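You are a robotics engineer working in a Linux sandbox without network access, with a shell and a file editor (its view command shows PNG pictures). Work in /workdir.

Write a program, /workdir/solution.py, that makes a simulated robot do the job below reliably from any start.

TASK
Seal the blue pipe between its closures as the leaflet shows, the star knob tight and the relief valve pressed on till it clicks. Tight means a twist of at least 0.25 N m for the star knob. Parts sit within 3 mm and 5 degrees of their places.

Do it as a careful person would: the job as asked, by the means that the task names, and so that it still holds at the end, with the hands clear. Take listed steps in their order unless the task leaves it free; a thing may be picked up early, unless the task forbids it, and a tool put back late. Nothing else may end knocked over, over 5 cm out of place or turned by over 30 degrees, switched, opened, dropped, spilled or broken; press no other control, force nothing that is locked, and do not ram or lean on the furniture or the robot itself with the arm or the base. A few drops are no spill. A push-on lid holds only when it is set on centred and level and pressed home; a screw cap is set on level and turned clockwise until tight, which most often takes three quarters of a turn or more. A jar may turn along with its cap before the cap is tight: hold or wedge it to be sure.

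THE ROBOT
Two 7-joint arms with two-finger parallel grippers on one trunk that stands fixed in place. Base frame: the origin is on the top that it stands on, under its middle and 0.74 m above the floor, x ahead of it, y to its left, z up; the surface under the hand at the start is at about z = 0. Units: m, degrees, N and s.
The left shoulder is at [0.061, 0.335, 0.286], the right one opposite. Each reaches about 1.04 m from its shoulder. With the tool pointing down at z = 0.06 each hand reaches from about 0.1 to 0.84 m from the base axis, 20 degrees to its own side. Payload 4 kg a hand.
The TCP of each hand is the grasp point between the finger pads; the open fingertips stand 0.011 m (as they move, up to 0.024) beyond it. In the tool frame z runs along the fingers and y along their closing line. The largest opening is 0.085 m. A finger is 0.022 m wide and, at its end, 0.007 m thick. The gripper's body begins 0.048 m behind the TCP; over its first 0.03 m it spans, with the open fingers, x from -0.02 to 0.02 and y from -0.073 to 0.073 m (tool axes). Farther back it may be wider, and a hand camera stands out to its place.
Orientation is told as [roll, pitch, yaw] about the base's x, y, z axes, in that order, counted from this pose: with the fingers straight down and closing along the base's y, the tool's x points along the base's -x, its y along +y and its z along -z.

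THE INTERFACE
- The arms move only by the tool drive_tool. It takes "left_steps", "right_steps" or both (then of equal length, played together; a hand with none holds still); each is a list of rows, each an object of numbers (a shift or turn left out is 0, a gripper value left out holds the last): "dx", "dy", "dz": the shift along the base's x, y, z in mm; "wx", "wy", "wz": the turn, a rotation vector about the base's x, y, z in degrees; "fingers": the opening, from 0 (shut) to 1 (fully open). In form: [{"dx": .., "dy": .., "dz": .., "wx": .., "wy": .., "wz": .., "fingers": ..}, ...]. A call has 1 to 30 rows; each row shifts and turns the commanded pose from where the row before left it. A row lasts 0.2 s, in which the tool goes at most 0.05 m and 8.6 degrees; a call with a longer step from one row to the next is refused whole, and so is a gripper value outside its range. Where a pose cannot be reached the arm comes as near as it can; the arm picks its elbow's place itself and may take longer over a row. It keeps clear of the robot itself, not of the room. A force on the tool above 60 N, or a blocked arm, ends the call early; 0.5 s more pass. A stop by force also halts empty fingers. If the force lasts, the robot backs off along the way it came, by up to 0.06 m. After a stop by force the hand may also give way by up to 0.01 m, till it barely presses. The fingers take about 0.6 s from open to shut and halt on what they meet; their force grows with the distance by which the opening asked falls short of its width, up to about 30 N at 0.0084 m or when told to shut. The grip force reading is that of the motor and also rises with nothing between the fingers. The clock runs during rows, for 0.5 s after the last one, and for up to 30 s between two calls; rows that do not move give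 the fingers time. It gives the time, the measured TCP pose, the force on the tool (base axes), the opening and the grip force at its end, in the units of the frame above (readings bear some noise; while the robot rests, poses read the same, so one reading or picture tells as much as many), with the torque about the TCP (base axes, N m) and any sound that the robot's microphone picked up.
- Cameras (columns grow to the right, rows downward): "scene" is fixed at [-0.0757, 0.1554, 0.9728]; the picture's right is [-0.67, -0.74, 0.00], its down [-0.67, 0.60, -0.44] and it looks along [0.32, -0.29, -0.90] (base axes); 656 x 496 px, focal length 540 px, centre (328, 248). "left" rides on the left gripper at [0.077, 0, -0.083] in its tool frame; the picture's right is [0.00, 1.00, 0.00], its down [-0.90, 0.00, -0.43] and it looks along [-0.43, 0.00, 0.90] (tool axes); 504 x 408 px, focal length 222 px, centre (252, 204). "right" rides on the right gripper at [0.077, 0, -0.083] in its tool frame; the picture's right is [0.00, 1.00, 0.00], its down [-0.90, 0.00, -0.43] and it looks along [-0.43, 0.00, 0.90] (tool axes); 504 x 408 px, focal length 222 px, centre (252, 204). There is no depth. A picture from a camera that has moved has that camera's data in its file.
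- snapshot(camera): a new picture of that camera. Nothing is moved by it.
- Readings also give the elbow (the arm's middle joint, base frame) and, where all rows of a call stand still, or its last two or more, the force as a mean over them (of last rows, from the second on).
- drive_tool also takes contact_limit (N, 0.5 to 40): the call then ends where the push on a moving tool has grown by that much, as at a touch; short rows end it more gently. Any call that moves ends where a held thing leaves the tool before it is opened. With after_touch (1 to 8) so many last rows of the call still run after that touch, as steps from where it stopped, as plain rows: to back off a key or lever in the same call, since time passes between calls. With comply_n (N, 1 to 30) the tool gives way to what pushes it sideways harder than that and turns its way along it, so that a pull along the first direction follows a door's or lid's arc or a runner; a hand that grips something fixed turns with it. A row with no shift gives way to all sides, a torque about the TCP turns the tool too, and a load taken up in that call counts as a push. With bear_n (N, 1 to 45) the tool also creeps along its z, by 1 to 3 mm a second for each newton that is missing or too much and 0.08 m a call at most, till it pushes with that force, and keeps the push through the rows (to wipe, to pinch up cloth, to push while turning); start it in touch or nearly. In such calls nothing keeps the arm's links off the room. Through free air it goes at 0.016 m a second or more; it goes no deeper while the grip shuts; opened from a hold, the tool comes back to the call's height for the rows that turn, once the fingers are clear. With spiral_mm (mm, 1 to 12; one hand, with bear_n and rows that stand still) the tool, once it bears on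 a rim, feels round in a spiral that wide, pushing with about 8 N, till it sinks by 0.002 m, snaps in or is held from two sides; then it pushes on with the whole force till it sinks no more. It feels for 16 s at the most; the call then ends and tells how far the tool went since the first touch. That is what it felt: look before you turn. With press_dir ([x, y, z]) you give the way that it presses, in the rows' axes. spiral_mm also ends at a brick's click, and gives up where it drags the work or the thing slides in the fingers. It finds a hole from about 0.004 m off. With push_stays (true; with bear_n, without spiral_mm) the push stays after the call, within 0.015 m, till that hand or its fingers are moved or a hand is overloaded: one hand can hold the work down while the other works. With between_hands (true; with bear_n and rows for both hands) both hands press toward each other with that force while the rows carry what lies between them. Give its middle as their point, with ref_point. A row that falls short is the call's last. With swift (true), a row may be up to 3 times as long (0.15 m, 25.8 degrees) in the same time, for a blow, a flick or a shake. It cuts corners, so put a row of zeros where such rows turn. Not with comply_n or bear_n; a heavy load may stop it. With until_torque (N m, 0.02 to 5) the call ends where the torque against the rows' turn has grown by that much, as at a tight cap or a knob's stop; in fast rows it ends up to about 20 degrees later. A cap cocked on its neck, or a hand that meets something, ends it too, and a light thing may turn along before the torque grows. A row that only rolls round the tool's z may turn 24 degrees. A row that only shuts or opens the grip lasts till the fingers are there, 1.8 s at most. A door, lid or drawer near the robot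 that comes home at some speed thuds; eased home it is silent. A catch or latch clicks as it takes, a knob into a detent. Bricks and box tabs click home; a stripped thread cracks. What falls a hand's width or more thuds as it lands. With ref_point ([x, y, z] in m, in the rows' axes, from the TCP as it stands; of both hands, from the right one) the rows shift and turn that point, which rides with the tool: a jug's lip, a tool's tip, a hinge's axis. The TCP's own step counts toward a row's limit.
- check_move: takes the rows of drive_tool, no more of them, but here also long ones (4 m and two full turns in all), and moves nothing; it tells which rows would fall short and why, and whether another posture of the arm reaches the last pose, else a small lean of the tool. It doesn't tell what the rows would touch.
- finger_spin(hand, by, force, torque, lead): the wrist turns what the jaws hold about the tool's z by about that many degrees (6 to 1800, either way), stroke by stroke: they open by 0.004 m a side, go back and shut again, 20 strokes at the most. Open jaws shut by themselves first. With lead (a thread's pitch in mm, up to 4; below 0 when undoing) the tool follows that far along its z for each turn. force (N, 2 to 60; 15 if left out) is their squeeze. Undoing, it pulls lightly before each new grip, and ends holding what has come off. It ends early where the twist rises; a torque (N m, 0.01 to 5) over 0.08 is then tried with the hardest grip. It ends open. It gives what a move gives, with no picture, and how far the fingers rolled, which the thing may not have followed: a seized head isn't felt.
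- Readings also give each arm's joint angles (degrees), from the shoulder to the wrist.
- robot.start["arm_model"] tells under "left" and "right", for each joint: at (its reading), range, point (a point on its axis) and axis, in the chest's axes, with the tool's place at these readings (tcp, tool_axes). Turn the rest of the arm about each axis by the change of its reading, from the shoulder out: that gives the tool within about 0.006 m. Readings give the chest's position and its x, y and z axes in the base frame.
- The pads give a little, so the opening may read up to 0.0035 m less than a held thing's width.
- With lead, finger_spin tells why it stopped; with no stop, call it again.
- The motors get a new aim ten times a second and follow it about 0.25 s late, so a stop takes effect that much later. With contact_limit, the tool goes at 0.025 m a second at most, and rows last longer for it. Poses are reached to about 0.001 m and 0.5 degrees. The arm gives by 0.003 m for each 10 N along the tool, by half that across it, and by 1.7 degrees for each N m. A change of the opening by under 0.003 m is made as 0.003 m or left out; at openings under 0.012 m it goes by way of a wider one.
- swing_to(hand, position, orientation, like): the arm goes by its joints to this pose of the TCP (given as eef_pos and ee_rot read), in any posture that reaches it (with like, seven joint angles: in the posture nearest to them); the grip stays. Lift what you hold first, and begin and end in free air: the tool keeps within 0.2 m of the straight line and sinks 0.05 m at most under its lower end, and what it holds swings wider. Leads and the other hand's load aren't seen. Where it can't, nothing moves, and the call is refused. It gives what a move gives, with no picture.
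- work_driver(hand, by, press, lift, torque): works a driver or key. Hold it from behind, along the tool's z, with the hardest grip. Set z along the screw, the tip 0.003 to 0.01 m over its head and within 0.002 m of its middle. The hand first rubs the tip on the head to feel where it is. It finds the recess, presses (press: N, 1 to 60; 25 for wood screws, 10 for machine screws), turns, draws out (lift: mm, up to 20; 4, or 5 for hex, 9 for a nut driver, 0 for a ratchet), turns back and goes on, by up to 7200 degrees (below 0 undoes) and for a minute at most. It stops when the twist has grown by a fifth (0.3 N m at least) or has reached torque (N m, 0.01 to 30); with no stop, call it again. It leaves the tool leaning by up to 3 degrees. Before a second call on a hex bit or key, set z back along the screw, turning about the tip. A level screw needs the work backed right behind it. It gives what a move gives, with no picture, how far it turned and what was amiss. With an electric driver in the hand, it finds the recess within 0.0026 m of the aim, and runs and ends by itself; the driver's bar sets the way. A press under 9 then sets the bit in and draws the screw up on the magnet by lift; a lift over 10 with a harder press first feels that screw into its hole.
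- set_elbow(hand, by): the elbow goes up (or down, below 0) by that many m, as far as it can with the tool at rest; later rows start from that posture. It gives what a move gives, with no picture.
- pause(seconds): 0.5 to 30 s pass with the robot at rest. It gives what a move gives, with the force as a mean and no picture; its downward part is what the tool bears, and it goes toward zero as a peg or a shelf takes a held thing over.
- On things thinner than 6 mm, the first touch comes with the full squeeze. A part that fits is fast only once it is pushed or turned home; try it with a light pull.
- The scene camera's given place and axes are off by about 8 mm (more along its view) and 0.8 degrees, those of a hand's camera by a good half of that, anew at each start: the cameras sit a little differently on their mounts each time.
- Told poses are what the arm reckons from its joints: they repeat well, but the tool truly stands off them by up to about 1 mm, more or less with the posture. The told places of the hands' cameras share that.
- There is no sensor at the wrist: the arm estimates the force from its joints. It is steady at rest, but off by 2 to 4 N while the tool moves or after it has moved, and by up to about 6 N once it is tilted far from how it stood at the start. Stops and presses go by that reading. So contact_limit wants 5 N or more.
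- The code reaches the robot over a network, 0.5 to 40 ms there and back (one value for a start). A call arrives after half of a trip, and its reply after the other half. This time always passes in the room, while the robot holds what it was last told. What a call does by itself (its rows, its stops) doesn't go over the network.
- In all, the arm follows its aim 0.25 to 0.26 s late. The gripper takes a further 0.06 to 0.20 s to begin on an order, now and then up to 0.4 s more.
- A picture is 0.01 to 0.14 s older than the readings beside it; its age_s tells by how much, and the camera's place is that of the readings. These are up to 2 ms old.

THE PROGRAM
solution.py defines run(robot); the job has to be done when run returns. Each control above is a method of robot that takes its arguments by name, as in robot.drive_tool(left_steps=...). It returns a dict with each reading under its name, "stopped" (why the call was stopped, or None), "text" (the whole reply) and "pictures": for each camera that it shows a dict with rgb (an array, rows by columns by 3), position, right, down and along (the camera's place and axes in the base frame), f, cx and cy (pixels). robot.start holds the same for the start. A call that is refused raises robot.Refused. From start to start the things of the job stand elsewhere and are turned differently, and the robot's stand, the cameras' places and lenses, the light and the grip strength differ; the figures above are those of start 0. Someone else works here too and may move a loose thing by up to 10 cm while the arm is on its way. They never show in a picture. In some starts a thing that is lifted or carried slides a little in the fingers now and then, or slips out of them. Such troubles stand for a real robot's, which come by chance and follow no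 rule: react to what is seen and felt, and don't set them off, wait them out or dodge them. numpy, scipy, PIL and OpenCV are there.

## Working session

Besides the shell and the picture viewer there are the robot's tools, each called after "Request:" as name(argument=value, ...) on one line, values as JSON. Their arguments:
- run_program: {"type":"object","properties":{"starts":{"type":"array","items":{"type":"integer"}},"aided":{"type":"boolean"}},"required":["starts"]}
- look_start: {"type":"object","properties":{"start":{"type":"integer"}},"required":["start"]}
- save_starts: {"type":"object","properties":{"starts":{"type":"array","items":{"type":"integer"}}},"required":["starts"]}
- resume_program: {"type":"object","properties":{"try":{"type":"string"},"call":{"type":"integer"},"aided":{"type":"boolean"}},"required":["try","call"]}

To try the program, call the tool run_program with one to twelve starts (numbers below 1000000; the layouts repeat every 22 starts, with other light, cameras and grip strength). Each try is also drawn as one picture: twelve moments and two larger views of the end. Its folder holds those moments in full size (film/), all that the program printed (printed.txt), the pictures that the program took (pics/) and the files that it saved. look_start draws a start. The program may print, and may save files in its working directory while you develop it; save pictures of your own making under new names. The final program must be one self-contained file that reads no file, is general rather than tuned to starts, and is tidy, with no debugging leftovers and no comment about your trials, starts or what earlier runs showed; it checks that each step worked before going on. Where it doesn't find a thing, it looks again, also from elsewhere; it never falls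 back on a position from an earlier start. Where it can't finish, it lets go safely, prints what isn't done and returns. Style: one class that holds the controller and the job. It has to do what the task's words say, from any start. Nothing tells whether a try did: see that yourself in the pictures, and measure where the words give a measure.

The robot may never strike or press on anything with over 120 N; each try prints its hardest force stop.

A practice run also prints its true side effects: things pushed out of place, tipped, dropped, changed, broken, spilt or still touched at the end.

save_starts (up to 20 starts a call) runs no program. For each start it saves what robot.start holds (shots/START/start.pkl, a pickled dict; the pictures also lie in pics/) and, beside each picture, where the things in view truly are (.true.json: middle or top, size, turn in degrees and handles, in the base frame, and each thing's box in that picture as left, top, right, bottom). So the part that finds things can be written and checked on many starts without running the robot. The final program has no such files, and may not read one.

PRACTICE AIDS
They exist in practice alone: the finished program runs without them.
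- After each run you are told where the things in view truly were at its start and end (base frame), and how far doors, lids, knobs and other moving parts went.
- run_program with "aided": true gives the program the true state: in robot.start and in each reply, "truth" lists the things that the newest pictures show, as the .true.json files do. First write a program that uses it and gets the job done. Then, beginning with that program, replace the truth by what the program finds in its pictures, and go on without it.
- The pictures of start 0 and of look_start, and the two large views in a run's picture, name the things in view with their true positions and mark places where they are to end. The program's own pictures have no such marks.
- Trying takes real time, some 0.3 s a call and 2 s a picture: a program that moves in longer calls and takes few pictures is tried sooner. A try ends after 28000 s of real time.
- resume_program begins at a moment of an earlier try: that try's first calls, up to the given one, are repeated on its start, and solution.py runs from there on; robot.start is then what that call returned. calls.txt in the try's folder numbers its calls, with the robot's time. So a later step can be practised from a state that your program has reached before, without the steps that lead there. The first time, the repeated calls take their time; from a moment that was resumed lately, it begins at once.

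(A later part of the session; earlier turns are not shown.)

View /workdir/runs/037_start56/film.png

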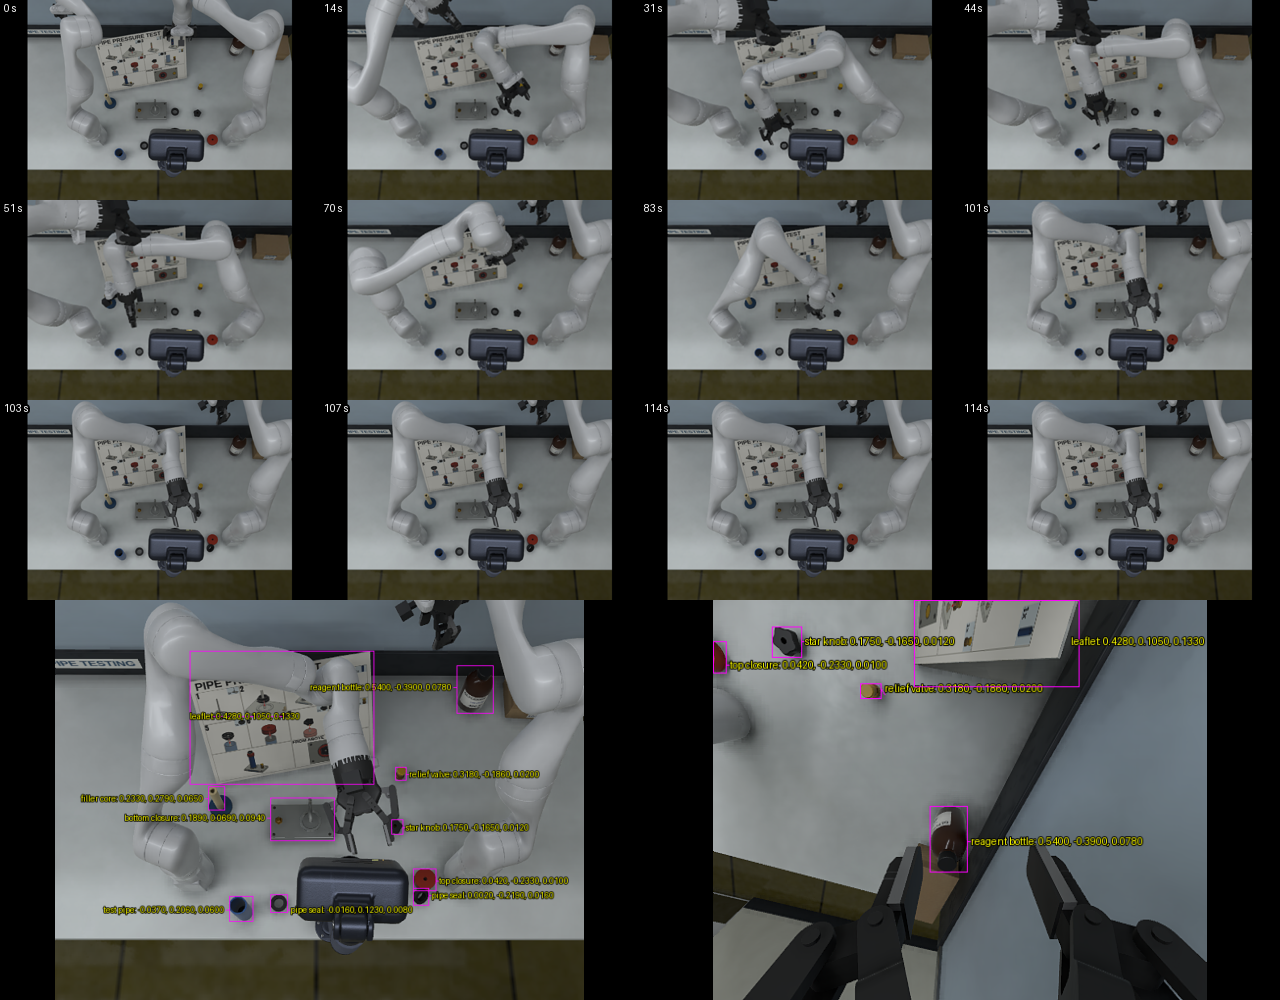

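View /workdir/runs/037_start73/film.png

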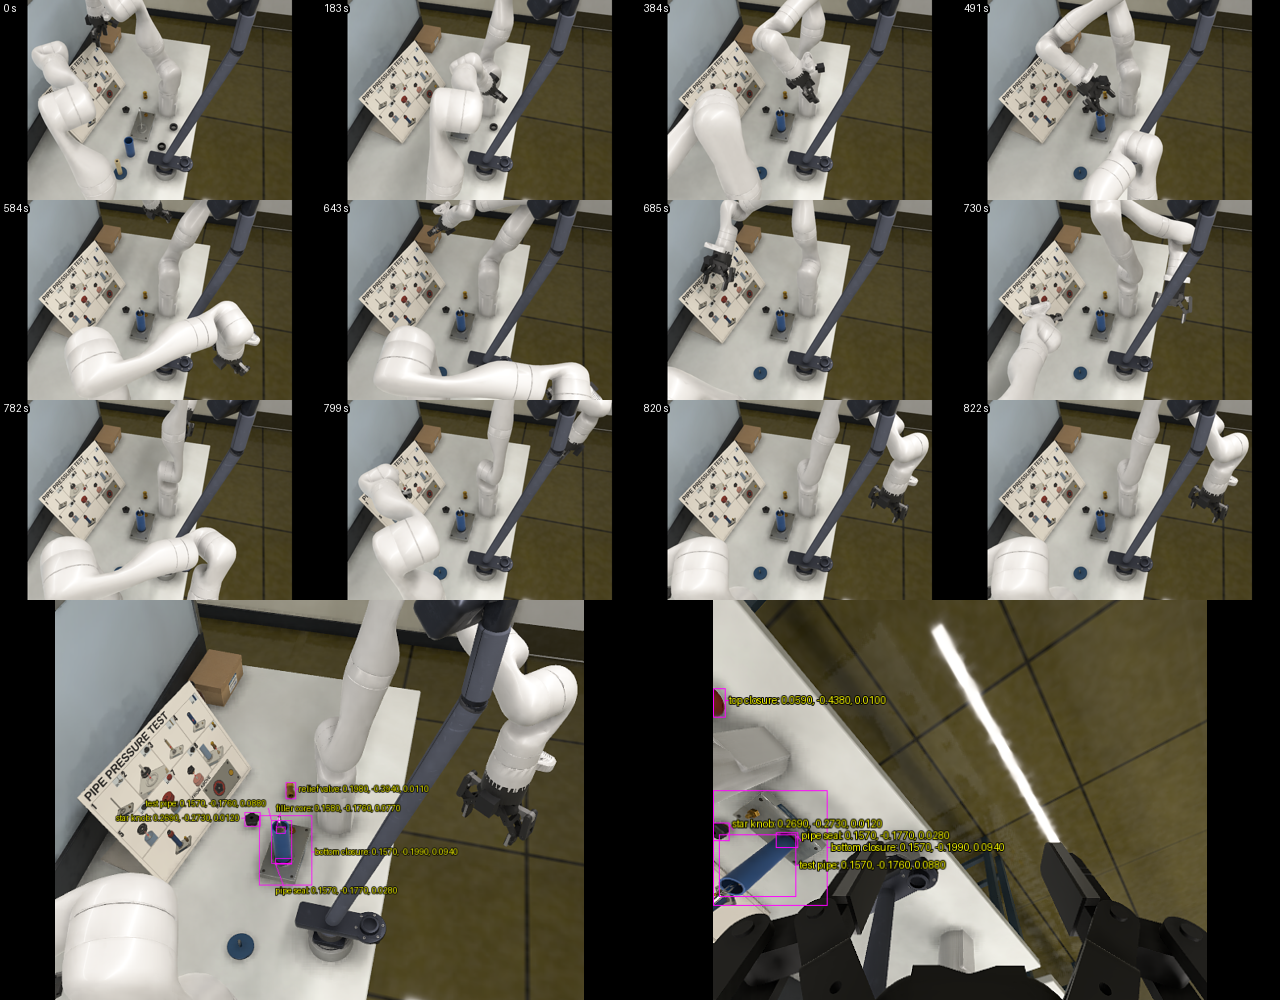

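```bash
cd /workdir; cat src/e_job.py | head -320
```

```text
    # Planning grips

    def on_post(self, post, height):
        """The point at this height on the axis of the rod or the nipple."""
        return self.plate.centre + self.plate.turn @ (post.x, 0, height)

    def place(self, step):
        """Where the step's part belongs."""
        return Bag(centre=self.on_post(step.post, step.foot + step.kind.length / 2), turn=step.turn)

    def approaches(self, hand, positions, rotations, height, width, obstacles):
        """The ways for a hand to come straight down by this height to one of the poses, with what each costs.

        Ways near a posture that proved a dead end cost more, and after failures chance has a say in the costs.
        """
        arm = self.arms[hand]
        joints, index = self.postures(arm, positions, rotations)
        if not len(joints):
            return []
        paths, room = self.track(arm, joints, height * UP)
        gaps = self.gaps(hand, paths.reshape(-1, 7), width, obstacles, False).reshape(*paths.shape[:2], -1).min(1)
        costs = np.exp(-gaps.clip(0) / 0.012).sum(1) + 2 * np.exp(-room / 0.15)
        costs += 0.5 * self.failures * self.random.random(len(costs))
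        for dead_end in self.dead_ends[hand]:
            costs += 2 * np.exp(-((np.abs(paths - dead_end) @ LEVERS).min(1) / 0.15) ** 2)
        return [Bag(cost=costs[i], path=paths[i], rotation=rotations[index[i]])
                for i in np.flatnonzero((room > 0.05) & (gaps.min(1) > 0.003))]

    def deliveries(self, step, hold, goal, obstacles):
        """The ways to bring a part, so held, down to the goal."""
        rotation, yaws = righted(hold, goal, FINGERS_DOWN), np.arange(0, 360, 15)
        if lies(goal.turn):
            yaws = [heading(goal.turn[:, 2]) - heading(rotation @ hold.turn[:, 2])]
        rotations, height = turned(yaws) @ rotation, CRUISE + step.kind.length / 2 - goal.centre[2]
        return self.approaches(hold.hand, goal.centre - rotations @ hold.centre, rotations, height,
                               step.width + 0.012, obstacles)

    def plan(self, step, thing, goal, slants):
        """The best way to take the thing so that the same hand can bring it to the goal (if any), or None.

        A camera that looks right along the part cannot tell its height, so such holds cost more.
        """
        top, best = thing.turn @ step.turn[2], None
        sides = [1] if not step.kind.alike else [-1, 1] if lies(thing.turn) else [np.sign(top[2])]
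        at_thing, at_goal = self.surroundings(thing), self.surroundings()
        for hand, slant, side in product(HANDS, slants, sides):
            rotations = stances(thing, side * top, slant)
            if not len(rotations):
                continue
            hold = hold_for(step, hand, slant, lies(thing.turn))
            off_axis = np.linalg.norm(np.cross(self.mounts[hand].origin - hold.centre, hold.turn[:, 2]))
            picks = self.approaches(hand, thing.centre - rotations @ hold.centre, rotations, CRUISE,
                                    step.width + 0.018, at_thing)
            for pick, drop in product(picks, self.deliveries(step, hold, goal, at_goal) if picks and goal else picks):
                way = np.abs(pick.path[-1] - self.joints(hand)) + np.abs(pick.path[-1] - drop.path[-1])
                tilt = max(angle_between(end.rotation[:, 2], -UP) for end in (pick, drop))
                cost = pick.cost + drop.cost + tilt / 45 + 0.2 * way @ LEVERS + 2 * np.exp(-(off_axis / 0.02) ** 2)
                if not best or cost < best.cost:
                    best = Bag(cost=cost, thing=thing, top=side * top, hold=hold, pick=pick, drop=drop)
        return best

    # Taking a part

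    def take(self, step, plan):
        """Comes down on the part in stages, measuring it anew at each, and lifts it."""
        hand, thing, rotation, top = plan.hold.hand, plan.thing, plan.pick.rotation, plan.top
        opening = step.width + 0.018
        self.clear_way(hand, np.vstack([plan.pick.path[[0, -1]], plan.drop.path[[0, -1]]]), FULL_OPENING)
        self.grip(hand, FULL_OPENING)
        self.travel(hand, plan.pick.path[-1])
        for height in (0.14, 0.06, 0.0, 0.0):
            view = self.look(hand)
            thing = self.follow(thing)
            if lies(thing.turn):
                axis = thing.turn[:, 2] * np.sign(thing.turn[:, 2] @ top)
                rotation, top = turned(heading(axis) - heading(top)) @ rotation, axis
            elif step.kind is KNOB and height > 0.1:
                rotation = turned((heading(thing.turn[:, 0]) - heading(rotation[:, 1]) + 18) % 36 - 18) @ rotation
            position = thing.centre - rotation @ plan.hold.centre
            self.check_way(hand, position, opening, self.surroundings(thing))
            if height < 0.1 and self.width(hand) > opening + 0.004:
                self.grip(hand, opening)
            if height == 0 and thing.view is not view:
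                raise Setback("the %s is not to be seen" % step.kind.name)
            if self.position(hand)[2] > position[2] + height + 0.01:
                if self.drive(hand, position + height * UP, rotation, **({} if height else {"contact_limit": 12})):
                    raise Setback(self.state["stopped"])
        self.settle(hand, position, rotation)
        self.loose.remove(thing)
        self.close_on(step, plan.hold, thing.centre)
        self.rise(hand)
        self.look(hand)

    def close_on(self, step, hold, centre):
        """Shuts the hand on the part whose middle is at this place."""
        hand = hold.hand
        self.grip(hand, step.squeeze)
        if not -0.009 < self.width(hand) - step.width < 0.004 or self.grip_force(hand) < 1:
            self.grip(hand, step.width + 0.018)
            raise Setback("the grip on the %s failed" % step.kind.name)
        self.hold, self.clicked = hold, False
        self.held = Bag(centre=(centre - self.position(hand)) @ self.rotation(hand) * (1, 0, 1), turn=hold.turn,
                        hand=hand, kind=step.kind, step=step, width=self.width(hand), force=self.grip_force(hand),
                        setbacks=0)

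    def follow(self, thing):
        """The newest sighting of a thing that is expected to rest as before."""
        for other in self.loose:
            if same_rest(other, thing) and np.linalg.norm(other.centre - thing.centre) < 0.025:
                return other
        self.search_around = thing.centre
        raise Setback("the %s is not where it was" % thing.kind.name)

    def notice_held(self, view):
        """Measures how the part has slid down or swivelled between the pads. Only a clear change is believed."""
        held, kind = self.held, self.held.kind
        tcp, tool = self.position(held.hand), self.rotation(held.hand)
        narrowed = min((self.width(held.hand) + 0.0003) / held.step.width, 1) if kind is SEAL else 1
        squeezed = held.turn.T @ np.diag([1, narrowed, 1]) @ held.turn
        pivot = UP * np.clip((0.015 * UP - held.centre) @ held.turn[:, 2], -kind.length / 2, kind.length / 2)
        bodies = [body(shape.colour, *(piece @ squeezed - pivot for piece in shape.pieces), kind=shape.kind)
                  for shape in kind.bodies]
        start, frame, tries = tcp + tool @ (held.centre + held.turn @ pivot), turned(heading(tool[:, 1]) - 90), []
        end_on = abs(unit(start - view.origin) @ tool @ held.turn[:, 2]) > 0.9
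        wariness = 2 if end_on or kind is VALVE else 1  # Shiny sides fade from the picture at grazing angles.
        for slip, spin in product(SLIPS, kind.spins):
            found = fit(view, bodies, start - slip.drop * UP, tool @ turned(0, slip.swivel) @ held.turn @ turned(spin),
                        [*slip.spread, 0.3 * (kind is KNOB)], frame, slip.reaches)
            found.credit = found.quality - wariness * slip.doubt - 30 * max(found.centre[2] - start[2], 0)
            tries.append(found)
        found = max(tries, key=lambda found: found.credit)
        centre, turn = (found.centre - found.turn @ pivot - tcp) @ tool, tool.T @ found.turn
        swung = max(kind.length / 2, kind.radius) * (turn - held.turn)[:, 2]
        moved = np.linalg.norm(centre - held.centre + [swung, -swung], axis=1).max()
        if found.credit > 0.35 and moved > wariness * 0.002:
            held.centre, held.turn = centre, turn
        cover(view, [tcp + tool @ held.centre + 1.1 * kind.corners @ (tool @ held.turn).T], 0)

    # Putting a part in its place

    def carry(self, step, goal):
        """Brings the held part above the goal."""
        hand = self.held.hand
        ways = self.deliveries(step, self.held, goal, self.surroundings())
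        if not ways:
            raise Setback("the %s hand cannot put the %s down there" % (hand, step.kind.name))
        for way in ways:
            way.cost += 0.2 * np.abs(way.path[-1] - self.joints(hand)) @ LEVERS
            way.cost += self.airway(hand, way.path[[0, -1]])[:, -1].min() < 0.055
        way = min(ways, key=lambda way: way.cost)
        self.clear_way(hand, way.path[[0, -1]], FULL_OPENING)
        self.travel(hand, way.path[-1])

    def pose_for(self, step, height, aside=0):
        """The tool's pose that holds the part upright around its post, with its foot at this height."""
        hold = self.held or self.hold
        rotation = righted(hold, step, self.rotation(hold.hand))
        return self.on_post(step.post, height + step.kind.length / 2) + aside - rotation @ hold.centre, rotation

    def foot_height(self):
        held = self.held
        return (self.position(held.hand) + self.rotation(held.hand) @ held.centre)[2] - held.kind.length / 2

    def guided(self, step):
        """Whether the held part is a snug one that is already on its post."""
        return not step.play and self.foot_height() < step.post.top

    def align(self, step, aside=0):
        """Centres the held part on its post by a new picture, unless the post already guides it."""
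        hand = self.held.hand
        self.look(hand)
        position, rotation = self.pose_for(step, self.foot_height(), aside)
        if np.linalg.norm(position - self.position(hand)) > 0.03 or self.plate.error > 0.008:
            raise Setback("the base plate is not where it was")
        if not self.guided(step):
            self.settle(hand, position, rotation)

    def lower(self, step, height, force, aside=0):
        """Lowers the held part until its foot is at this height, and tells whether it met something first."""
        hand = self.held.hand
        position, rotation = self.pose_for(step, height, aside)
        if self.guided(step):
            position, rotation = self.position(hand) + (height - self.foot_height()) * UP, None
        return self.drive(hand, position, rotation, stride=0.005, contact_limit=force)

    def insert(self, step):
        """Lowers the held part over its post until it rests, feeling around where it catches."""
        hand, entry = self.held.hand, max(step.post.top + 0.008, step.rest + 0.02)
        self.align(step)
        self.check_way(hand, self.pose_for(step, step.foot)[0], step.width + 0.012, self.surroundings())
        if self.foot_height() > entry:
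            self.lower(step, entry, 8)
        for aside in [0, *0.0017 * AROUND]:
            self.align(step, aside)
            if self.foot_height() > step.rest + 0.04:
                if not self.lower(step, step.rest + 0.025, 8, aside):
                    self.align(step, aside)
            if self.foot_height() < step.rest + 0.04:
                self.lower(step, step.rest - 0.012, step.force, aside)
            if self.foot_height() < step.rim + 0.002:
                self.call("drive_tool", **{hand + "_steps": [{}] * 2}, bear_n=10, spiral_mm=3, press_dir=[0, 0, -1])
            if self.foot_height() < step.rest + 0.004:
                return
            self.drive(hand, self.position(hand) + 0.012 * UP, stride=0.005)
        raise Setback("the %s does not go into its place" % step.name)

    def release(self, step):
        self.held = None
        self.grip(self.hold.hand, step.width + 0.012)

    def inspect(self, step, play=0.0):
        """Where a picture shows the part on its post. A part that is not there is a setback."""
        view, place = self.look(self.hold.hand), self.place(step)
        lean = 0.02 + 0.5 * play / step.kind.length
        spread = [0.0007 + play / 3] * 2 + [0.005, lean, lean, 0.3 * (step.kind is KNOB)]
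        starts = product((0, 0.008, 0.016), 0.7 * play * AROUND[:7 if play else 1], step.kind.spins)
        tries = [fit(view, step.kind.bodies, place.centre + lift * UP + aside, place.turn @ turned(spin), spread,
                     floor=step.rim) for lift, aside, spin in starts]
        found = max(tries, key=lambda found: found.quality - 3 * np.linalg.norm(found.centre - place.centre))
        found.foot = found.centre[2] - step.kind.length / 2
        if found.quality < 0.3:
            self.seated.remove(step)
            self.fallen.append(step.kind)
            raise Setback("the %s is not on its post" % step.name)
        return found

    def reach_for(self, step):
        """Brings the open hand down around a part that sits on its post, and tells where its middle is."""
        hand, opening, rotation = self.hold.hand, step.width + 0.018, self.pose_for(step, step.rest)[1]
        self.grip(hand, opening)
        for height in (0.03, 0.0):
            centre = self.inspect(step, step.play).centre
            position = centre - rotation @ self.hold.centre + height * UP
            self.check_way(hand, position, opening, self.surroundings())
            if self.drive(hand, position, rotation, stride=0.005, contact_limit=8):
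                raise Setback("the hand does not get to the %s" % step.name)
        self.settle(hand, position, rotation)
        return centre

    def take_back(self, step):
        """Grips a part again that does not sit right on its post, and lifts it a little."""
        self.close_on(step, self.hold, self.reach_for(step))
        self.seated.remove(step)
        self.drive(self.hold.hand, self.position(self.hold.hand) + 0.015 * UP, stride=0.005)

    def sits(self, step, exactly):
        """Whether the part is seen down on its seat and, if that has to be exact, not tilted by its socket's rim."""
        found = self.inspect(step, step.play if step.rim else 0)
        tilted = step.rim and exactly and angle_between(found.turn[:, 2], step.turn[:, 2]) > 3
        return found.foot < step.rest + 0.0045 and not tilted

    def seat(self, step):
        """Puts the part on its post and sees whether it rests there, even if it slipped on the way down."""
        for attempt in range(4):
            astray = False
            if self.held:
                try:
                    self.insert(step)
                except Setback as setback:
                    if self.held:
                        raise
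                    print("Setback:", setback)
                    astray = step.play and not step.rim
                self.release(step)
                self.seated.append(step)
            else:
                self.reach_for(step)
            if not astray and self.sits(step, exactly=attempt < 2):
                return
            self.take_back(step)
        raise Setback("the %s does not sit right" % step.name)

    def tighten(self, step):
        """Turns the knob down until the twist has risen twice running. One that binds too early is taken off again."""
        hand, rises = self.hold.hand, 0
        position, rotation = self.pose_for(step, step.rest)
        if np.linalg.norm(position - self.position(hand)) > 0.0025 or angle_between(self.rotation(hand)[:, 2], -UP) > 2:
            self.reach_for(step)
        for _ in range(8):
            self.call("finger_spin", hand=hand, by=720, lead=1.25, torque=TIGHTENING_TORQUE)
            rises = rises + 1 if "twist" in (self.state["stopped"] or "") else 0
            if rises == 2:
                break
        if self.inspect(step).foot > step.foot + 0.004:
            self.call("finger_spin", hand=hand, by=-1800, lead=-1.25)
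            self.take_back(step)
            raise Setback("the star knob does not run down its thread")
        if rises < 2:
            raise Setback("the star knob does not get tight")

    def press_on(self, step):
        """Presses on the valve's cap with the shut fingers until it has clicked and is firmly down.

        The arm gives sideways under the load, which would cock the valve, so each small step steers back.
        """
        hand, rotation = self.hold.hand, self.rotation(self.hold.hand)
        tip = toe(rotation, PAD_HALF_WIDTH)
        cap = self.on_post(step.post, step.foot + step.kind.length)
        home = cap - rotation @ tip
        self.drive(hand, self.position(hand) * FLAT + (home[2] + 0.035) * UP)
        self.grip(hand, 0)
        self.check_way(hand, home, 0, self.surroundings())
        self.settle(hand, home + 0.012 * UP, rotation)
        unloaded, shifts = self.upward_force(hand), []
        for _ in range(25):
            lack = cap - self.position(hand) - self.rotation(hand) @ tip
            if self.upward_force(hand) - unloaded > (20 if self.clicked else 38) or lack[2] > 0.004:
                break
            shifts.append(lack * FLAT - 0.002 * UP)
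            self.drive(hand, self.position(hand) + shifts[-1])
        self.drive(hand, self.position(hand) - sum(shifts), stride=0.01)
        self.settle(hand, home + 0.035 * UP, rotation)
        self.grip(hand, FULL_OPENING)
        self.inspect(step)
        if not self.clicked or abs(lack[2]) > 0.004:
            raise Setback("the relief valve does not go home")

    # Putting a part aside
```

```bash
cd /workdir; sed -n 320,580p src/e_job.py
```

```text
    def room(self, spots, thing=None):
        """How far each spot on the bench is from everything but this thing."""
        feet = [drum(foot * FLAT, UP, 0.06, 1) for foot in (UP, *(arm.shoulder for arm in self.arms.values()))]
        distances = [distance for distance, _ in self.surroundings(thing)[1:]] + self.fixtures() + feet
        return np.min([distance(spots) for distance in distances], 0)

    def free_spots(self):
        """Spots between the arms' feet and the leaflet that have room around them, those near the plate first."""
        front = self.leaflet.centre + block((-210, 210), 0, 0) @ self.leaflet.turn.T
        corners = np.vstack([front] + [arm.shoulder * FLAT for arm in self.arms.values()])
        spots = self.random.dirichlet([0.6] * 4, 300) @ corners
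        room = self.room(spots)
        middle = self.plate.centre if self.plate else corners.mean(0)
        order = np.argsort(np.linalg.norm(spots - middle, axis=1) - 2 * np.minimum(room, 0.1))
        chosen = []
        for spot in spots[order][room[order] > 0.06]:
            if all(np.linalg.norm(spot - other) > 0.07 for other in chosen):
                chosen.append(spot)
        return chosen

    def put_down(self, step, goal):
        """Stands or lays the held part on the bench."""
        hand = self.held.hand
        self.carry(step, goal)
        self.look(hand)
        rotation = righted(self.held, goal, self.rotation(hand))
        position = goal.centre - rotation @ self.held.centre
        self.check_way(hand, position, step.width + 0.012, self.surroundings())
        self.settle(hand, position + 0.025 * UP, rotation)
        self.drive(hand, position - 0.001 * UP, rotation, stride=0.005, contact_limit=6)
        self.release(step)
        self.loose.append(Bag(kind=step.kind, centre=goal.centre, turn=goal.turn, error=0.003, credit=0.5, lead=0.15))
        self.look(hand)
        self.rise(hand)

    def nudge(self, step, thing):
        """Strokes a lying part toward free room with the shut fingertips. A slender one rolls, a short one tips."""
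        kind, obstacles, options = step.kind, self.surroundings(thing), []
        top = unit(thing.turn @ step.turn[2] * FLAT)
        ways = np.cross(top, [UP, -UP]) if kind.slender else np.array([top, -top])
        way = ways[(np.minimum(self.room(thing.centre + 0.02 * ways, thing), 0.06) - 0.01 * ways @ top).argmax()]
        behind, stroke = (0.004, 0.022) if kind.slender else (0.027, 0.052)
        corners = kind.corners @ thing.turn.T
        crest = corners[corners[:, 2] > corners[:, 2].max() - 0.0015].mean(0)
        rotations = pointing(*(x.ravel() for x in np.meshgrid(heading(way) + np.arange(0, 360, 45), NUDGING_TILTS)))
        toes = np.array([rotation @ toe(rotation, 0.007) for rotation in rotations])
        for hand, along in product(HANDS, {0, 0.3 * kind.slender, -0.3 * kind.slender}):
            above = crest + along * kind.length * top - behind * way + 0.01 * UP
            options += [Bag(hand=hand, above=above, **vars(option)) for option in
                        self.approaches(hand, thing.centre + above - toes, rotations, CRUISE, 0, obstacles)]
        if not options:
            raise Setback("no hand gets to the %s" % step.name)
        best = min(options, key=lambda option: option.cost + angle_between(option.rotation[:, 2], -UP) / 30)
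        hand, rotation = best.hand, best.rotation
        self.clear_way(hand, best.path[[0, -1]], FULL_OPENING)
        self.grip(hand, FULL_OPENING)
        self.travel(hand, best.path[-1])
        for height, width in ((0.1, FULL_OPENING), (0, 0)):
            self.look(hand)
            thing = self.follow(thing)
            position = thing.centre + best.above - rotation @ toe(rotation, 0.007)
            self.grip(hand, width)
            self.check_way(hand, position + height * UP, width, obstacles)
            self.drive(hand, position + height * UP, rotation)
        for start in (position, position + stroke / 2 * way)[:1 + kind.slender]:
            self.check_way(hand, start + stroke * way, 0, obstacles)
            self.settle(hand, start, rotation)
            self.drive(hand, start - 0.014 * UP, stride=0.002, contact_limit=5)
            self.drive(hand, self.position(hand) - 0.002 * UP)
            self.drive(hand, self.position(hand) + stroke * way, stride=0.002)
            self.drive(hand, self.position(hand) + 0.012 * UP, stride=0.003)
        self.loose.remove(thing)
        self.search_around = thing.centre
        self.drive(hand, position + 0.03 * UP)
        self.rise(hand)
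        self.grip(hand, FULL_OPENING)
        self.look(hand)

    def relay(self, step, thing):
        """Moves a part that no hand can take straight to its place, if possible to where one can."""
        lying, options = lies(thing.turn) and step.kind.slender, []
        slants, turns = (LYING_SLANTS, turned(np.arange(0, 360, 30), 90)) if lying else (SLANTS, [step.turn])
        for spot in self.free_spots()[:12] if self.plan(step, thing, None, slants) else ():
            for goal in (on_spot(step.kind, spot, turn) for turn in turns):
                plan = self.plan(step, thing, goal, slants)
                if plan:
                    onward = self.plan(step, goal, self.place(step), step.slants)
                    cost = 2 * onward.cost if onward else 100 + 10 * self.random.random()
                    options.append(Bag(cost=plan.cost + cost, plan=plan, goal=goal, onward=onward))
            if any(option.onward for option in options):
                break
        if options:
            best = min(options, key=lambda option: option.cost)
            self.take(step, best.plan)
            self.put_down(step, best.goal)
        elif lies(thing.turn):
            self.nudge(step, thing)
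        else:
            raise Setback("no hand can take the %s" % step.name)

    def put_aside(self):
        """Gets rid of the held part without dropping it."""
        step, hand = self.held.step, self.held.hand
        turns = [step.turn, *turned(np.arange(0, 360, 60), 90)][:7 if step.kind.slender else 1]
        for turn, spot in product(turns, self.free_spots()):
            goal = on_spot(step.kind, spot, turn)
            if self.deliveries(step, self.held, goal, self.surroundings()):
                self.put_down(step, goal)
                return
        self.drive(hand, self.position(hand) - self.foot_height() * UP, contact_limit=6)
        self.release(step)
        self.rise(hand)

    # Turning a part over

    def meet(self, offset, facing):
        """Brings the hand with the part over a free spot, and the other hand a little way in front of it.

        The offset and the facing tell the first hand's pose in the other one's tool frame once both have the part.
        """
        giver, taker, count = self.held.hand, OTHER[self.held.hand], 12000
        below = self.free_spots() or [self.position(giver) * FLAT]
        spots = self.random.choice(below, count) + self.random.uniform(0.28, 0.5, (count, 1)) * UP
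        rotations = Rotation.random(count, self.random).as_matrix()
        giving, index = self.postures(self.arms[giver], spots + rotations @ offset, rotations @ facing)
        free = self.airway(giver, giving)[:, :-1].min(1) > 0.025
        taking, pair = self.postures(self.arms[taker], spots[index[free]], rotations[index[free]])
        giving, index = giving[free][pair], index[free][pair]
        paths, room = self.track(self.arms[taker], taking, -STANDOFF * rotations[index, :, 2])
        gaps = np.minimum(*(self.airway(taker, paths[:, end])[:, :-1].min(1) for end in (0, -1)))
        taking, ways = paths[:, -1], []
        costs = (np.abs(giving - self.joints(giver)) + np.abs(taking - self.joints(taker))) @ LEVERS
        costs += 5 * spots[index, 2] - 2 * room + 3 * np.exp(-gaps / 0.04)
        for i in np.flatnonzero((gaps > 0.025) & (room > 0.1)):
            centres, radii = self.balls(giver, giving[[i]], self.width(giver))
            if self.apart(*self.balls(taker, taking[[i]], self.width(taker)), centres[0], radii).min() > 0.025:
                ways.append(i)
        for i in sorted(ways, key=lambda i: costs[i])[:20:5]:
            with suppress(NoWay):
                self.clear_way(giver, np.linspace(self.joints(giver), giving[i], 4), FULL_OPENING)
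                self.travel(giver, giving[i])
                self.travel(taker, taking[i])
                return
        raise Setback("the hands have no room to meet")

    def hand_over(self, step):
        """Passes the held part to the other hand, which takes it from the opposite side and crosswise."""
        held, giver, taker = self.held, self.held.hand, OTHER[self.held.hand]
        hold = hold_for(step, taker, 0)
        facing = hold.turn @ turned(-heading(held.turn[1])) @ held.turn.T
        offset = hold.centre + 0.001 * UP - facing @ held.centre
        self.grip(taker, step.width + 0.018)
        self.meet(offset, facing)
        rotation = self.rotation(giver) @ facing.T
        position = self.position(giver) - rotation @ offset
        try:
            self.settle(taker, position - 0.03 * rotation[:, 2], rotation)
            if self.drive(taker, position, rotation, stride=0.005, contact_limit=8):
                raise Setback(self.state["stopped"])
            self.settle(taker, position, rotation)
            self.close_on(step, hold, position + rotation @ (offset + facing @ held.centre))
            self.grip(giver, held.step.width + 0.018)
        finally:
            self.drive(taker, position - STANDOFF * rotation[:, 2], rotation, stride=0.01)

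    def turn_over(self, step, things):
        """Takes a part that rests upside down and stands it on the bench the right way up."""
        plans = [self.plan(inverted(step), thing, None, SLANTS) for thing in things]
        if not any(plans):
            raise Setback("no hand can take the %s" % step.name)
        self.take(inverted(step), min(filter(None, plans), key=lambda plan: plan.cost))
        self.hand_over(step)
        self.put_aside()

    # The job

    def fetch(self, step):
        """Finds the step's part and takes it, by way of another spot if need be."""
        self.survey([step.kind])
        things = self.believed(step.kind)
        if not (things and self.plate and self.leaflet):
            raise Setback("the %s, the base plate or the leaflet is not to be found" % step.name)
        handy = [thing for thing in things if step.kind.alike or thing.turn[2] @ step.turn[2] > -0.5]
        plans = [self.plan(step, thing, self.place(step), step.slants) for thing in handy]
        if any(plans):
            self.take(step, min(filter(None, plans), key=lambda plan: plan.cost))
        elif handy:
            self.relay(step, handy[self.failures % len(handy)])
        else:
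            self.turn_over(step, things)

    def assemble(self, step):
        """Does whatever is left to do of a step."""
        for _ in range(3):
            if not self.held and step not in self.seated:
                self.fetch(step)
        if self.held:
            self.survey([])
            if not self.plate:
                raise Setback("the base plate is not to be found")
            self.carry(step, self.place(step))
        elif step not in self.seated:
            raise Setback("no hand can take the %s to its place" % step.name)
        self.seat(step)
        if step.kind is KNOB:
            self.tighten(step)
        if step.kind is VALVE:
            self.press_on(step)
        self.rise(self.hold.hand)

    def recover(self, giving_up=False):
        """Frees the empty hands and lifts both. A part that has twice given trouble is put down to be taken anew."""
        for hand in HANDS:
            if self.width(hand) < 0.055 and not (self.held and self.held.hand == hand):
                self.grip(hand, 0.058)
            self.rise(hand)
        self.look("scene")
        if self.held:
            self.held.setbacks += 1
            if giving_up or self.held.setbacks > 1:
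                self.put_aside()

    def attempt(self, action, *arguments):
        """Tells whether the action got through."""
        try:
            action(*arguments)
        except (Setback, self.robot.Refused) as setback:
            print("Setback:", setback)
            return False
        return True

    def run(self):
        """Takes the steps in their order, each one again after a setback, until all are done or one keeps failing."""
        for camera in ("scene", *HANDS):
            self.look(camera, self.robot.start["pictures"][camera])
        for hand in HANDS:
            self.attempt(self.rise, hand)
        self.attempt(self.survey, [step.kind for step in STEPS])
        left = list(STEPS)
        while left and self.failures < 8:
            if self.attempt(self.assemble, left[0]):
                left, self.failures = left[1:], 0
            else:
                self.failures += 1
                self.attempt(self.recover)
        if left:
            self.attempt(self.recover, True)
            print("Not done:", ", ".join(step.name for step in left))
        else:
            self.attempt(self.make_way, self.hold.hand, self.on_post(ROD, ROD.top)[None], 0.05)
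            print("The pipe is sealed, the star knob is tight and the relief valve is on.")


def run(robot):
    PipeTestJob(robot).run()
```

```bash
cd /workdir; cat src/b_robot.py src/d_move.py
```

```text
class PipeTestJob:
    """Controls both arms and does the job."""

    def __init__(self, robot):
        self.robot, self.state = robot, robot.start
        self.random = np.random.default_rng(0)
        self.arms = {hand: self.read_arm(hand) for hand in HANDS}
        self.mounts = {hand: Bag(pictures=[]) for hand in HANDS}
        self.plate = self.leaflet = self.wall = self.held = self.hold = None
        self.loose, self.seated, self.fallen, self.viewpoints = [], [], [], []
        self.dead_ends = {hand: [] for hand in HANDS}
        self.failures, self.clicked = 0, False
        centres, radii = (np.concatenate(both) for both in zip(*map(self.body_of, HANDS)))
        ways = turned(np.arange(0, 360, 30))[:, :, 0]
        extents = (centres @ ways.T + radii[:, None]).max(0).clip(0.3) + 0.04
        self.first_room = wedge(Bag(centre=0, turn=np.eye(3)), np.c_[ways, extents])
        self.search_around = (self.position("left") + self.position("right")) / 4

    # Readings and kinematics

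    def position(self, hand):
        return np.array(self.state[hand + "_eef_pos"])

    def rotation(self, hand):
        roll, pitch, yaw = self.state[hand + "_ee_rot"]
        return pointing(yaw, pitch, roll)

    def joints(self, hand):
        return np.radians(self.state[hand + "_joint angles"])

    def width(self, hand):
        return self.state[hand + "_grip_width"]

    def grip_force(self, hand):
        return self.state[hand + "_grip_force"]

    def upward_force(self, hand):
        return self.state[hand + "_contact_force"][2]

    def read_arm(self, hand):
        """The arm's model in the base frame."""
        model, chest = self.state["arm_model"][hand], np.array(self.state["chest position"])
        arm = Bag(at=np.radians(model["at"]), points=model["point"] + chest, axes=unit(np.array(model["axis"])),
                  tcp=model["tcp"] + chest, tool=Rotation.from_matrix(np.transpose(model["tool_axes"])).as_matrix())
        arm.low, arm.high = np.radians(model["range"]).T
        arm.cross = np.cross(np.eye(3), arm.axes[:, None])
        tcp, tool, points, axes = (x[0] for x in self.forward(arm, np.zeros((1, 7))))
        arm.shoulder = np.append(points[0, :2], points[1, 2])
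        arm.lengths = np.diff([*points[1::2, 2], tcp[2]])
        arm.signs, arm.upright = np.sign(axes.sum(1)), tool
        return arm

    @staticmethod
    def forward(arm, joints):
        """TCP, tool axes, joint points and joint axes for each row of joint angles."""
        turn, shift = np.tile(np.eye(3), (len(joints), 1, 1)), np.zeros((len(joints), 3))
        points, axes = [], []
        for i, angle in enumerate((joints - arm.at).T[:, :, None, None]):
            points.append(turn @ arm.points[i] + shift)
            axes.append(turn @ arm.axes[i])
            cross = arm.cross[i]
            turn = turn @ (np.eye(3) + np.sin(angle) * cross + (1 - np.cos(angle)) * (cross @ cross))
            shift = points[-1] - turn @ arm.points[i]
        return turn @ arm.tcp + shift, turn @ arm.tool, np.stack(points, 1), np.stack(axes, 1)

    def converge(self, arm, joints, position, rotation, rounds):
        """The nearest joint angles that reach the poses, and the room left to the limits (below 0: not reached)."""
        for step in range(rounds + 1):
            tcp, tool, points, axes = self.forward(arm, joints)
            error = np.hstack([position - tcp, np.cross(tool, rotation, axis=-2).sum(-1) / 2])
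            if step < rounds:
                rates = np.concatenate([np.cross(axes, tcp[:, None] - points), axes], 2)
                normal = rates.transpose(0, 2, 1) @ rates + 2e-5 * np.eye(6)
                joints = joints + np.clip((rates @ np.linalg.solve(normal, error[..., None]))[..., 0], -0.3, 0.3)
        room = np.minimum(joints - arm.low, arm.high - joints).min(1)
        return joints, np.where(np.linalg.norm(error, axis=1) < 1e-3, room, -1.0)

    def postures(self, arm, position, rotation, swivels=(0, -25, 25)):
        """Elbow-up solutions for the poses, and the index of the pose that each belongs to."""
        def euler(matrix, flip):
            sign = np.where(flip, -1.0, 1.0)
            return [np.arctan2(sign * matrix[:, 1, 2], sign * matrix[:, 0, 2]),
                    sign * np.arccos(np.clip(matrix[:, 2, 2], -1, 1)),
                    np.arctan2(sign * matrix[:, 2, 1], -sign * matrix[:, 2, 0])]

        upper, fore, hand = arm.lengths
        index, swivel, flip = (x.ravel() for x in np.meshgrid(np.arange(len(position)), np.radians(swivels), [0, 1]))
        reach = position[index] - hand * rotation[index, :, 2] - arm.shoulder
        span, along = np.linalg.norm(reach, axis=1, keepdims=True), unit(reach)
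        cosine = np.clip((upper ** 2 + span ** 2 - fore ** 2) / (2 * upper * span), -1, 1)
        above = unit(UP - along * along[:, 2:])
        outward = np.cos(swivel)[:, None] * above + np.sin(swivel)[:, None] * np.cross(along, above)
        first = cosine * along + np.sqrt(1 - cosine ** 2) * outward
        second, hinge = unit(reach - upper * first), np.cross(outward, along)
        shoulder, elbow = (np.stack([np.cross(hinge, link), hinge, link], 2) for link in (first, second))
        wrist = elbow.transpose(0, 2, 1) @ rotation[index] @ arm.upright.T
        bend = np.arccos(np.clip((first * second).sum(1), -1, 1))
        joints = arm.signs * np.stack([*euler(shoulder, shoulder[:, 2, 0] > 0), bend, *euler(wrist, flip)], 1)
        near = (bend > 0.3) & (np.abs(joints[:, 4]) < 2.4) & np.all((joints > arm.low) & (joints < arm.high), 1)
        index = index[near]
        joints, room = self.converge(arm, joints[near], position[index], rotation[index], 3)
        return joints[room > 0.06], index[room > 0.06]

    def track(self, arm, joints, shift):
        """The joint angles along a straight shift of the tool, and the least room to the limits on the way."""
        position, rotation = self.forward(arm, joints)[:2]
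        count = int(np.linalg.norm(shift, axis=-1).max(initial=0) / 0.025) + 1
        path, room = [joints], np.ones(len(joints))
        for step in range(1, count + 1):
            joints, left = self.converge(arm, joints, position + shift * step / count, rotation, 2)
            smooth = (np.abs(joints - path[-1]).max(1) < 0.35) & (joints[:, 3] > 0.3)
            room = np.minimum(room, np.where(smooth, left, -1))
            path.append(joints)
        return np.stack(path, 1), room

    def balls(self, hand, joints, width):
        """Balls that fill the upper arm (7), the forearm (7), the hand (24), its pads (14) and what it holds."""
        tcp, tool, points, _ = self.forward(self.arms[hand], joints)
        local = np.vstack(hand_balls(width)[::-1])
        if self.held and self.held.hand == hand:
            kind = self.held.kind
            along = np.linspace(-1, 1, 5)[:, None] * max(kind.length / 2 - kind.radius / 2, 0)
            local = np.vstack([local, np.c_[self.held.centre + along * self.held.turn[:, 2], [kind.radius] * 5]])
        share = np.linspace(0, 1, 8)[:-1, None]
        shoulder, elbow, wrist = (points[:, i, None] for i in (1, 3, 5))
        centres = np.concatenate([elbow + share * (shoulder - elbow), wrist + (1 - share) * (elbow - wrist),
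                                  tcp[:, None] + local[:, :3] @ tool.transpose(0, 2, 1)], 1)
        return centres, np.concatenate([np.full(7, 0.055), [0.06], np.full(6, 0.046), local[:, 3]])

    # Clearance

    def fixtures(self):
        """What rises above the loose things. Until the leaflet is found, only the arms' first room counts as free."""
        if not self.leaflet:
            return [lambda points: -self.first_room(points), lambda points: points[..., 2] - 0.23]
        leaflet, inward = wedge(self.leaflet, LEAFLET_FACES), (self.wall.turn @ turned([-4, 4]))[:, :, 1]
        return [lambda points: leaflet(points) - self.leaflet.error,
                lambda points: ((self.wall.centre - points) @ inward.T).min(-1) - 0.01]

    def surroundings(self, thing=None):
        """What the hand may meet low over the bench, apart from the thing that it goes for, and with which balls."""
        obstacles = [(lambda points: points[..., 2], WITHOUT_PADS)]
        for other in self.loose:
            if other is not thing:
                sizes = [(other.kind.radius, other.kind.length)] + [PIN] * (other.kind is PEG)
                obstacles += [(drum(other.centre, other.turn[:, 2], radius + other.error, length), WITH_PADS)
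                              for radius, length in sizes]
        if self.wall:
            obstacles.append((wedge(self.wall, SHELVED_FACES), WITHOUT_PADS))
        if self.plate:
            balls, beside = WITH_PADS if thing else WITHOUT_PADS, thing and not on_plate(self.plate, thing.centre)
            obstacles.append((wedge(self.plate, PLATE_FACES), WITH_PADS if beside else WITHOUT_PADS))
            obstacles += [(drum(self.on_post(post, 0), UP, post.radius, 2 * post.top), balls) for post in (ROD, NIPPLE)]
            obstacles += [(drum(self.place(step).centre, UP, step.kind.radius, step.kind.length), balls)
                          for step in self.seated]
        return obstacles

    def gaps(self, hand, joints, width, obstacles, both_arms=True):
        """For each row of joint angles, the least gap to each obstacle, each fixture and each part of the robot.

        Without both arms, the other one counts only as far as it cannot make way.
        """
        centres, radii = self.balls(hand, joints, width)
        gaps = [distance(centres[:, which]) - radii[which] for distance, which in obstacles]
        gaps += [distance(centres) - radii for distance in self.fixtures()]
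        gaps += [from_segment(centres, start, end) - radii - radius - 0.007 for start, end, radius in TRUNK]
        gaps += [from_segment(centres[:, 9:], arm.shoulder * FLAT, arm.shoulder) - radii[9:] - 0.059
                 for arm in self.arms.values()]
        gaps.append(from_segment(centres[:, 13:], self.arms[hand].shoulder, centres[:, :1]) - radii[13:] - 0.055)
        other = self.body_of(OTHER[hand]) if both_arms else (self.arms[OTHER[hand]].shoulder + [0.06 * UP], 0.06)
        gaps.append(self.apart(centres, radii, *other) - 0.025)
        return np.stack([gap.min(1) for gap in gaps], 1)

    def body_of(self, hand):
        centres, radii = self.balls(hand, self.joints(hand)[None], self.width(hand))
        return centres[0], radii

    @staticmethod
    def apart(centres, radii, others, sizes):
        """The gap from each ball to the nearest of the others."""
        squares = (centres ** 2).sum(-1)[..., None] + (others ** 2).sum(-1) - 2 * centres @ others.T
        return (np.sqrt(np.maximum(squares, 0)) - sizes).min(-1) - radii

    def airway(self, hand, joints):
        """The gaps for an arm that has to stay above everything loose."""
        clutter = (lambda points: points[..., 2] - CLUTTER, slice(7, None))
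        return self.gaps(hand, joints, self.width(hand), [clutter])

    # Moving

    def call(self, control, **arguments):
        """Runs a control and tells whether it was stopped. A part that has left the hand is a setback."""
        self.state = getattr(self.robot, control)(**arguments)
        self.clicked |= any(sound in self.state["text"] for sound in ("snap", "click"))
        held = self.held
        if held and (self.width(held.hand) < held.width - 0.008 or self.grip_force(held.hand) < 0.25 * held.force):
            self.held, self.search_around = None, self.position(held.hand)
            self.fallen.append(held.kind)
            raise Setback("the %s slipped out of the hand" % held.kind.name)
        return bool(self.state["stopped"])

    def drive(self, hand, position, rotation=None, stride=0.03, **options):
        """Moves the tool on a straight line, and tells whether it was stopped."""
        shift, turn = position - self.position(hand), np.zeros(3)
        if rotation is not None:
            turn = Rotation.from_matrix(rotation @ self.rotation(hand).T).as_rotvec(degrees=True)
        count = min(30, int(max(np.linalg.norm(shift) / stride, np.linalg.norm(turn) / 6)) + 1)
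        row = dict(zip(("dx", "dy", "dz", "wx", "wy", "wz"), (np.append(1000 * shift, turn) / count).tolist()))
        return self.call("drive_tool", **{hand + "_steps": [row] * count}, **options)

    def settle(self, hand, position, rotation):
        """Corrects the tool's pose until it is within a millimetre."""
        for _ in range(3):
            twist = Rotation.from_matrix(rotation @ self.rotation(hand).T).magnitude()
            if np.linalg.norm(position - self.position(hand)) + 0.05 * twist < 0.001:
                return
            if self.drive(hand, position, rotation):
                raise Setback(self.state["stopped"])
        if np.linalg.norm(position - self.position(hand)) > 0.003:
            raise Setback("the %s hand does not get to its place" % hand)

    def grip(self, hand, width):
        self.call("drive_tool", **{hand + "_steps": [{"fingers": min(width / FULL_OPENING, 1.0)}]})

    def check_way(self, hand, position, width, obstacles):
        """Makes sure that the arm can shift the tool straight to this place."""
        path, room = self.track(self.arms[hand], self.joints(hand)[None], position - self.position(hand))
        if room[0] < 0.01 or self.gaps(hand, path[0, 1:], width, obstacles).min() < 0:
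            self.dead_ends[hand].append(self.joints(hand))
            raise Setback("something is in the way of the %s hand" % hand)

    def rise(self, hand):
        """Lifts the hand and its load straight up until they are above everything loose."""
        centres, radii = self.body_of(hand)
        lack = CRUISE - (centres[14:, 2] - radii[14:]).min()
        if lack > 0.004:
            self.drive(hand, self.position(hand) + lack * UP, stride=0.02)

    def route(self, hand, goal):
        """Joint angles to go through on the way to the goal, from two random trees that grow toward each other.

        A gap may be as narrow as at one of the ends; a gap to the room has to widen on the way from there.
        """
        arm, start = self.arms[hand], self.joints(hand)
        ends = np.array([start, goal])
        at_ends = self.airway(hand, ends)
        growth = 0.04 * (np.arange(at_ends.shape[1]) <= len(self.fixtures()))

        def free_share(one, other):
            shares = np.linspace(0, 1, int(np.abs(other - one) @ LEVERS / 0.02) + 2)
            joints = one + shares[:, None] * (other - one)
            away = np.abs(joints[:, None] - ends) @ LEVERS
            needed = np.minimum(0.025, (at_ends - 0.004 + growth * away[..., None]).min(1))
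            blocked = np.any(self.airway(hand, joints) < needed, 1)
            return shares[max(blocked.argmax() - 2, 0)] if blocked.any() else 1.0

        def grow(tree, target):
            parent = min(tree, key=lambda path: np.abs(path[-1] - target) @ LEVERS)
            share = free_share(parent[-1], target)
            if share > 0:
                tree.append(parent + [parent[-1] + share * (target - parent[-1])])
            return share

        if free_share(start, goal) == 1:
            return [start, goal]
        trees = [[start]], [[goal]]
        for attempt in range(400):
            spread = np.array([0.7, 0.4, 0.5, 0.5, 0.5, 0.5, 0.8]) * min(0.4 + attempt / 60, 1.6)
            target = start + self.random.random() * (goal - start) + spread * self.random.normal(size=7)
            target = np.clip(target, arm.low + 0.1, arm.high - 0.1)
            target[3] = max(target[3], 0.5)
            if grow(trees[attempt % 2], target) and grow(trees[1 - attempt % 2], trees[attempt % 2][-1][-1]) == 1:
                break
        else:
            self.dead_ends[hand].append(goal)
            raise NoWay("there is no free way for the %s arm" % hand)
        path = trees[0][-1] + trees[1][-1][-2::-1]
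        for _ in range(30):
            i, j = sorted(self.random.choice(len(path) - 1, 2, replace=False))
            cut = [path[k] + self.random.random() * (path[k + 1] - path[k]) for k in (i, j)]
            if free_share(*cut) == 1:
                path = path[:i + 1] + cut + path[j + 1:]
        kept = [0]
        while kept[-1] < len(path) - 1:
            kept.append(next(k for k in range(len(path) - 1, kept[-1], -1)
                             if k == kept[-1] + 1 or free_share(path[kept[-1]], path[k]) == 1))
        return [path[k] for k in kept]

    def swing(self, hand, start, goal):
        """Goes from one posture to the next, in pieces short enough for the arm to accept."""
        tcp, tool = self.forward(self.arms[hand], np.linspace(start, goal, 9))[:2]
        span, sag = np.abs(goal - start).max(), tcp[[0, -1], 2].min() - tcp[:, 2].min()
        if span < 1.6 and sag < 0.02 and from_segment(tcp, tcp[0], tcp[-1]).max() < 0.08:
            angles = Rotation.from_matrix(tool[-1] @ FINGERS_DOWN).as_euler("xyz", degrees=True)
            try:
                if self.call("swing_to", hand=hand, position=tcp[-1].tolist(), orientation=angles.tolist(),
                             like=np.degrees(goal).tolist()):
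                    raise Setback(self.state["stopped"])
                return
            except self.robot.Refused as refusal:
                if span < 0.3:
                    raise NoWay(str(refusal)) from refusal
        self.swing(hand, start, (start + goal) / 2)
        self.swing(hand, (start + goal) / 2, goal)

    def travel(self, hand, goal):
        """Takes the arm to these joint angles, above everything loose."""
        self.rise(hand)
        path = self.route(hand, goal)
        for start, end in zip(path, path[1:]):
            self.swing(hand, start, end)

    def make_way(self, hand, centres, radii):
        """Takes an arm away from these balls, if it is near them."""
        def gap(joints):
            return self.apart(*self.balls(hand, joints, self.width(hand)), centres, radii).min(1)

        now = self.joints(hand)
        if gap(now[None])[0] > 0.08:
            return
        grid = np.meshgrid(np.arange(-150, 151, 15), [-15, 0, 20], [25, 45, 70, 95])
        turn, lean, bend = (np.radians(angles).ravel() for angles in grid)
        joints = np.stack([turn, lean, 0 * turn, bend, 0 * turn, np.minimum(np.pi - lean - bend, 1.7),
                           np.full(len(turn), np.clip(now[6], -2.8, 2.8))], 1)
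        gaps = self.airway(hand, joints)
        joints = joints[(gaps[:, :-1].min(1) > 0.025) & (gaps[:, -1] > min(self.airway(hand, now[None])[0, -1], 0.025))]
        if len(joints):
            self.travel(hand, joints[(np.abs(joints - now) @ LEVERS - 20 * np.minimum(gap(joints), 0.14)).argmin()])

    def clear_way(self, hand, joints, width, sight=()):
        """Takes the other arm away from these postures and from points that the camera has to see through."""
        centres, radii = self.balls(hand, joints, width)
        self.make_way(OTHER[hand], np.vstack([*centres, *sight]), np.append(np.tile(radii, len(joints)),
                                                                            np.zeros(len(sight))))

    # Searching

    def look_at(self, target, distance):
        """Looks at a spot with whichever hand gets there most easily, from a place not used before."""
        yaws, tilts = np.meshgrid(np.arange(0, 360, 20) + 20 * self.random.random(), (-15, 0, 15, 30, 45))
        rotations, options = pointing(yaws.ravel(), tilts.ravel()), []
        for hand, mount in self.mounts.items():
            eyes = target - distance * rotations @ mount.axes[2]
            joints, index = self.postures(self.arms[hand], eyes - rotations @ mount.origin, rotations)
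            if len(joints):
                eyes, gaps = eyes[index], self.airway(hand, joints)
                centres, radii = self.balls(hand, joints, self.width(hand))
                hidden = (from_segment(centres[:, :14], eyes[:, None], target) - radii[:14]).min(1) < 0.03
                costs = np.abs(joints - self.joints(hand)) @ LEVERS + (gaps[:, -1] < 0.02) + 2 * hidden
                costs += 3 * bool(self.held and self.held.hand == hand) + 4 * (1 - unit(eyes - target)[:, 2])
                for earlier in self.viewpoints[-6:]:
                    costs += 2 * np.exp(-((eyes - earlier) ** 2).sum(1) / (0.3 * distance) ** 2)
                options += [Bag(cost=costs[i], hand=hand, joints=joints[i], eye=eyes[i])
                            for i in np.flatnonzero(gaps[:, :-1].min(1) > 0.025)]
        for best in sorted(options, key=lambda option: option.cost)[:12:6]:
            with suppress(NoWay):
                self.viewpoints.append(best.eye)
                self.clear_way(best.hand, best.joints[None], self.width(best.hand), np.linspace(best.eye, target, 6))
                self.travel(best.hand, best.joints)
                return self.look(best.hand)
        return self.look("scene")

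    def survey(self, kinds):
        """Looks about until the leaflet, the plate and the parts of these kinds have all been seen from near."""
        spots = block(np.arange(-800, 801, 50), np.arange(-900, 901, 50), 0)
        unseen = np.exp(-((spots - self.search_around * FLAT) ** 2).sum(1) / 0.35 ** 2) + 0.01
        for attempt in range(18):
            things = [self.leaflet, self.plate]
            for kind in kinds:
                things += (self.believed(kind) + [None] * kind.count)[:self.missing(kind)]
            vague = [thing for thing in things if thing and thing.error > (0.02 if thing is self.leaflet else 0.004)]
            if vague and attempt < 14:
                aim = vague[attempt % len(vague)]
                self.look_at(aim.centre, 0.5 if aim is self.leaflet else 0.4)
                self.loose = [thing for thing in self.loose if thing is not aim]
                if self.plate is aim and attempt > 2:
                    self.plate = None
            elif all(things):
                return
            else:
                likely = unseen * [self.on_bench(spot) for spot in spots]
                near = np.linalg.norm(spots[:, None] - spots, axis=2) < 0.17
                target = spots[(near @ likely).argmax()]
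                view = self.look_at(target, 0.45)
                away = np.linalg.norm(spots - target, axis=1)
                unseen *= np.where(visible(view, spots) & (away < 0.3), 0.1, np.where(away < 0.17, 0.5, 1))
                self.look("scene")
```

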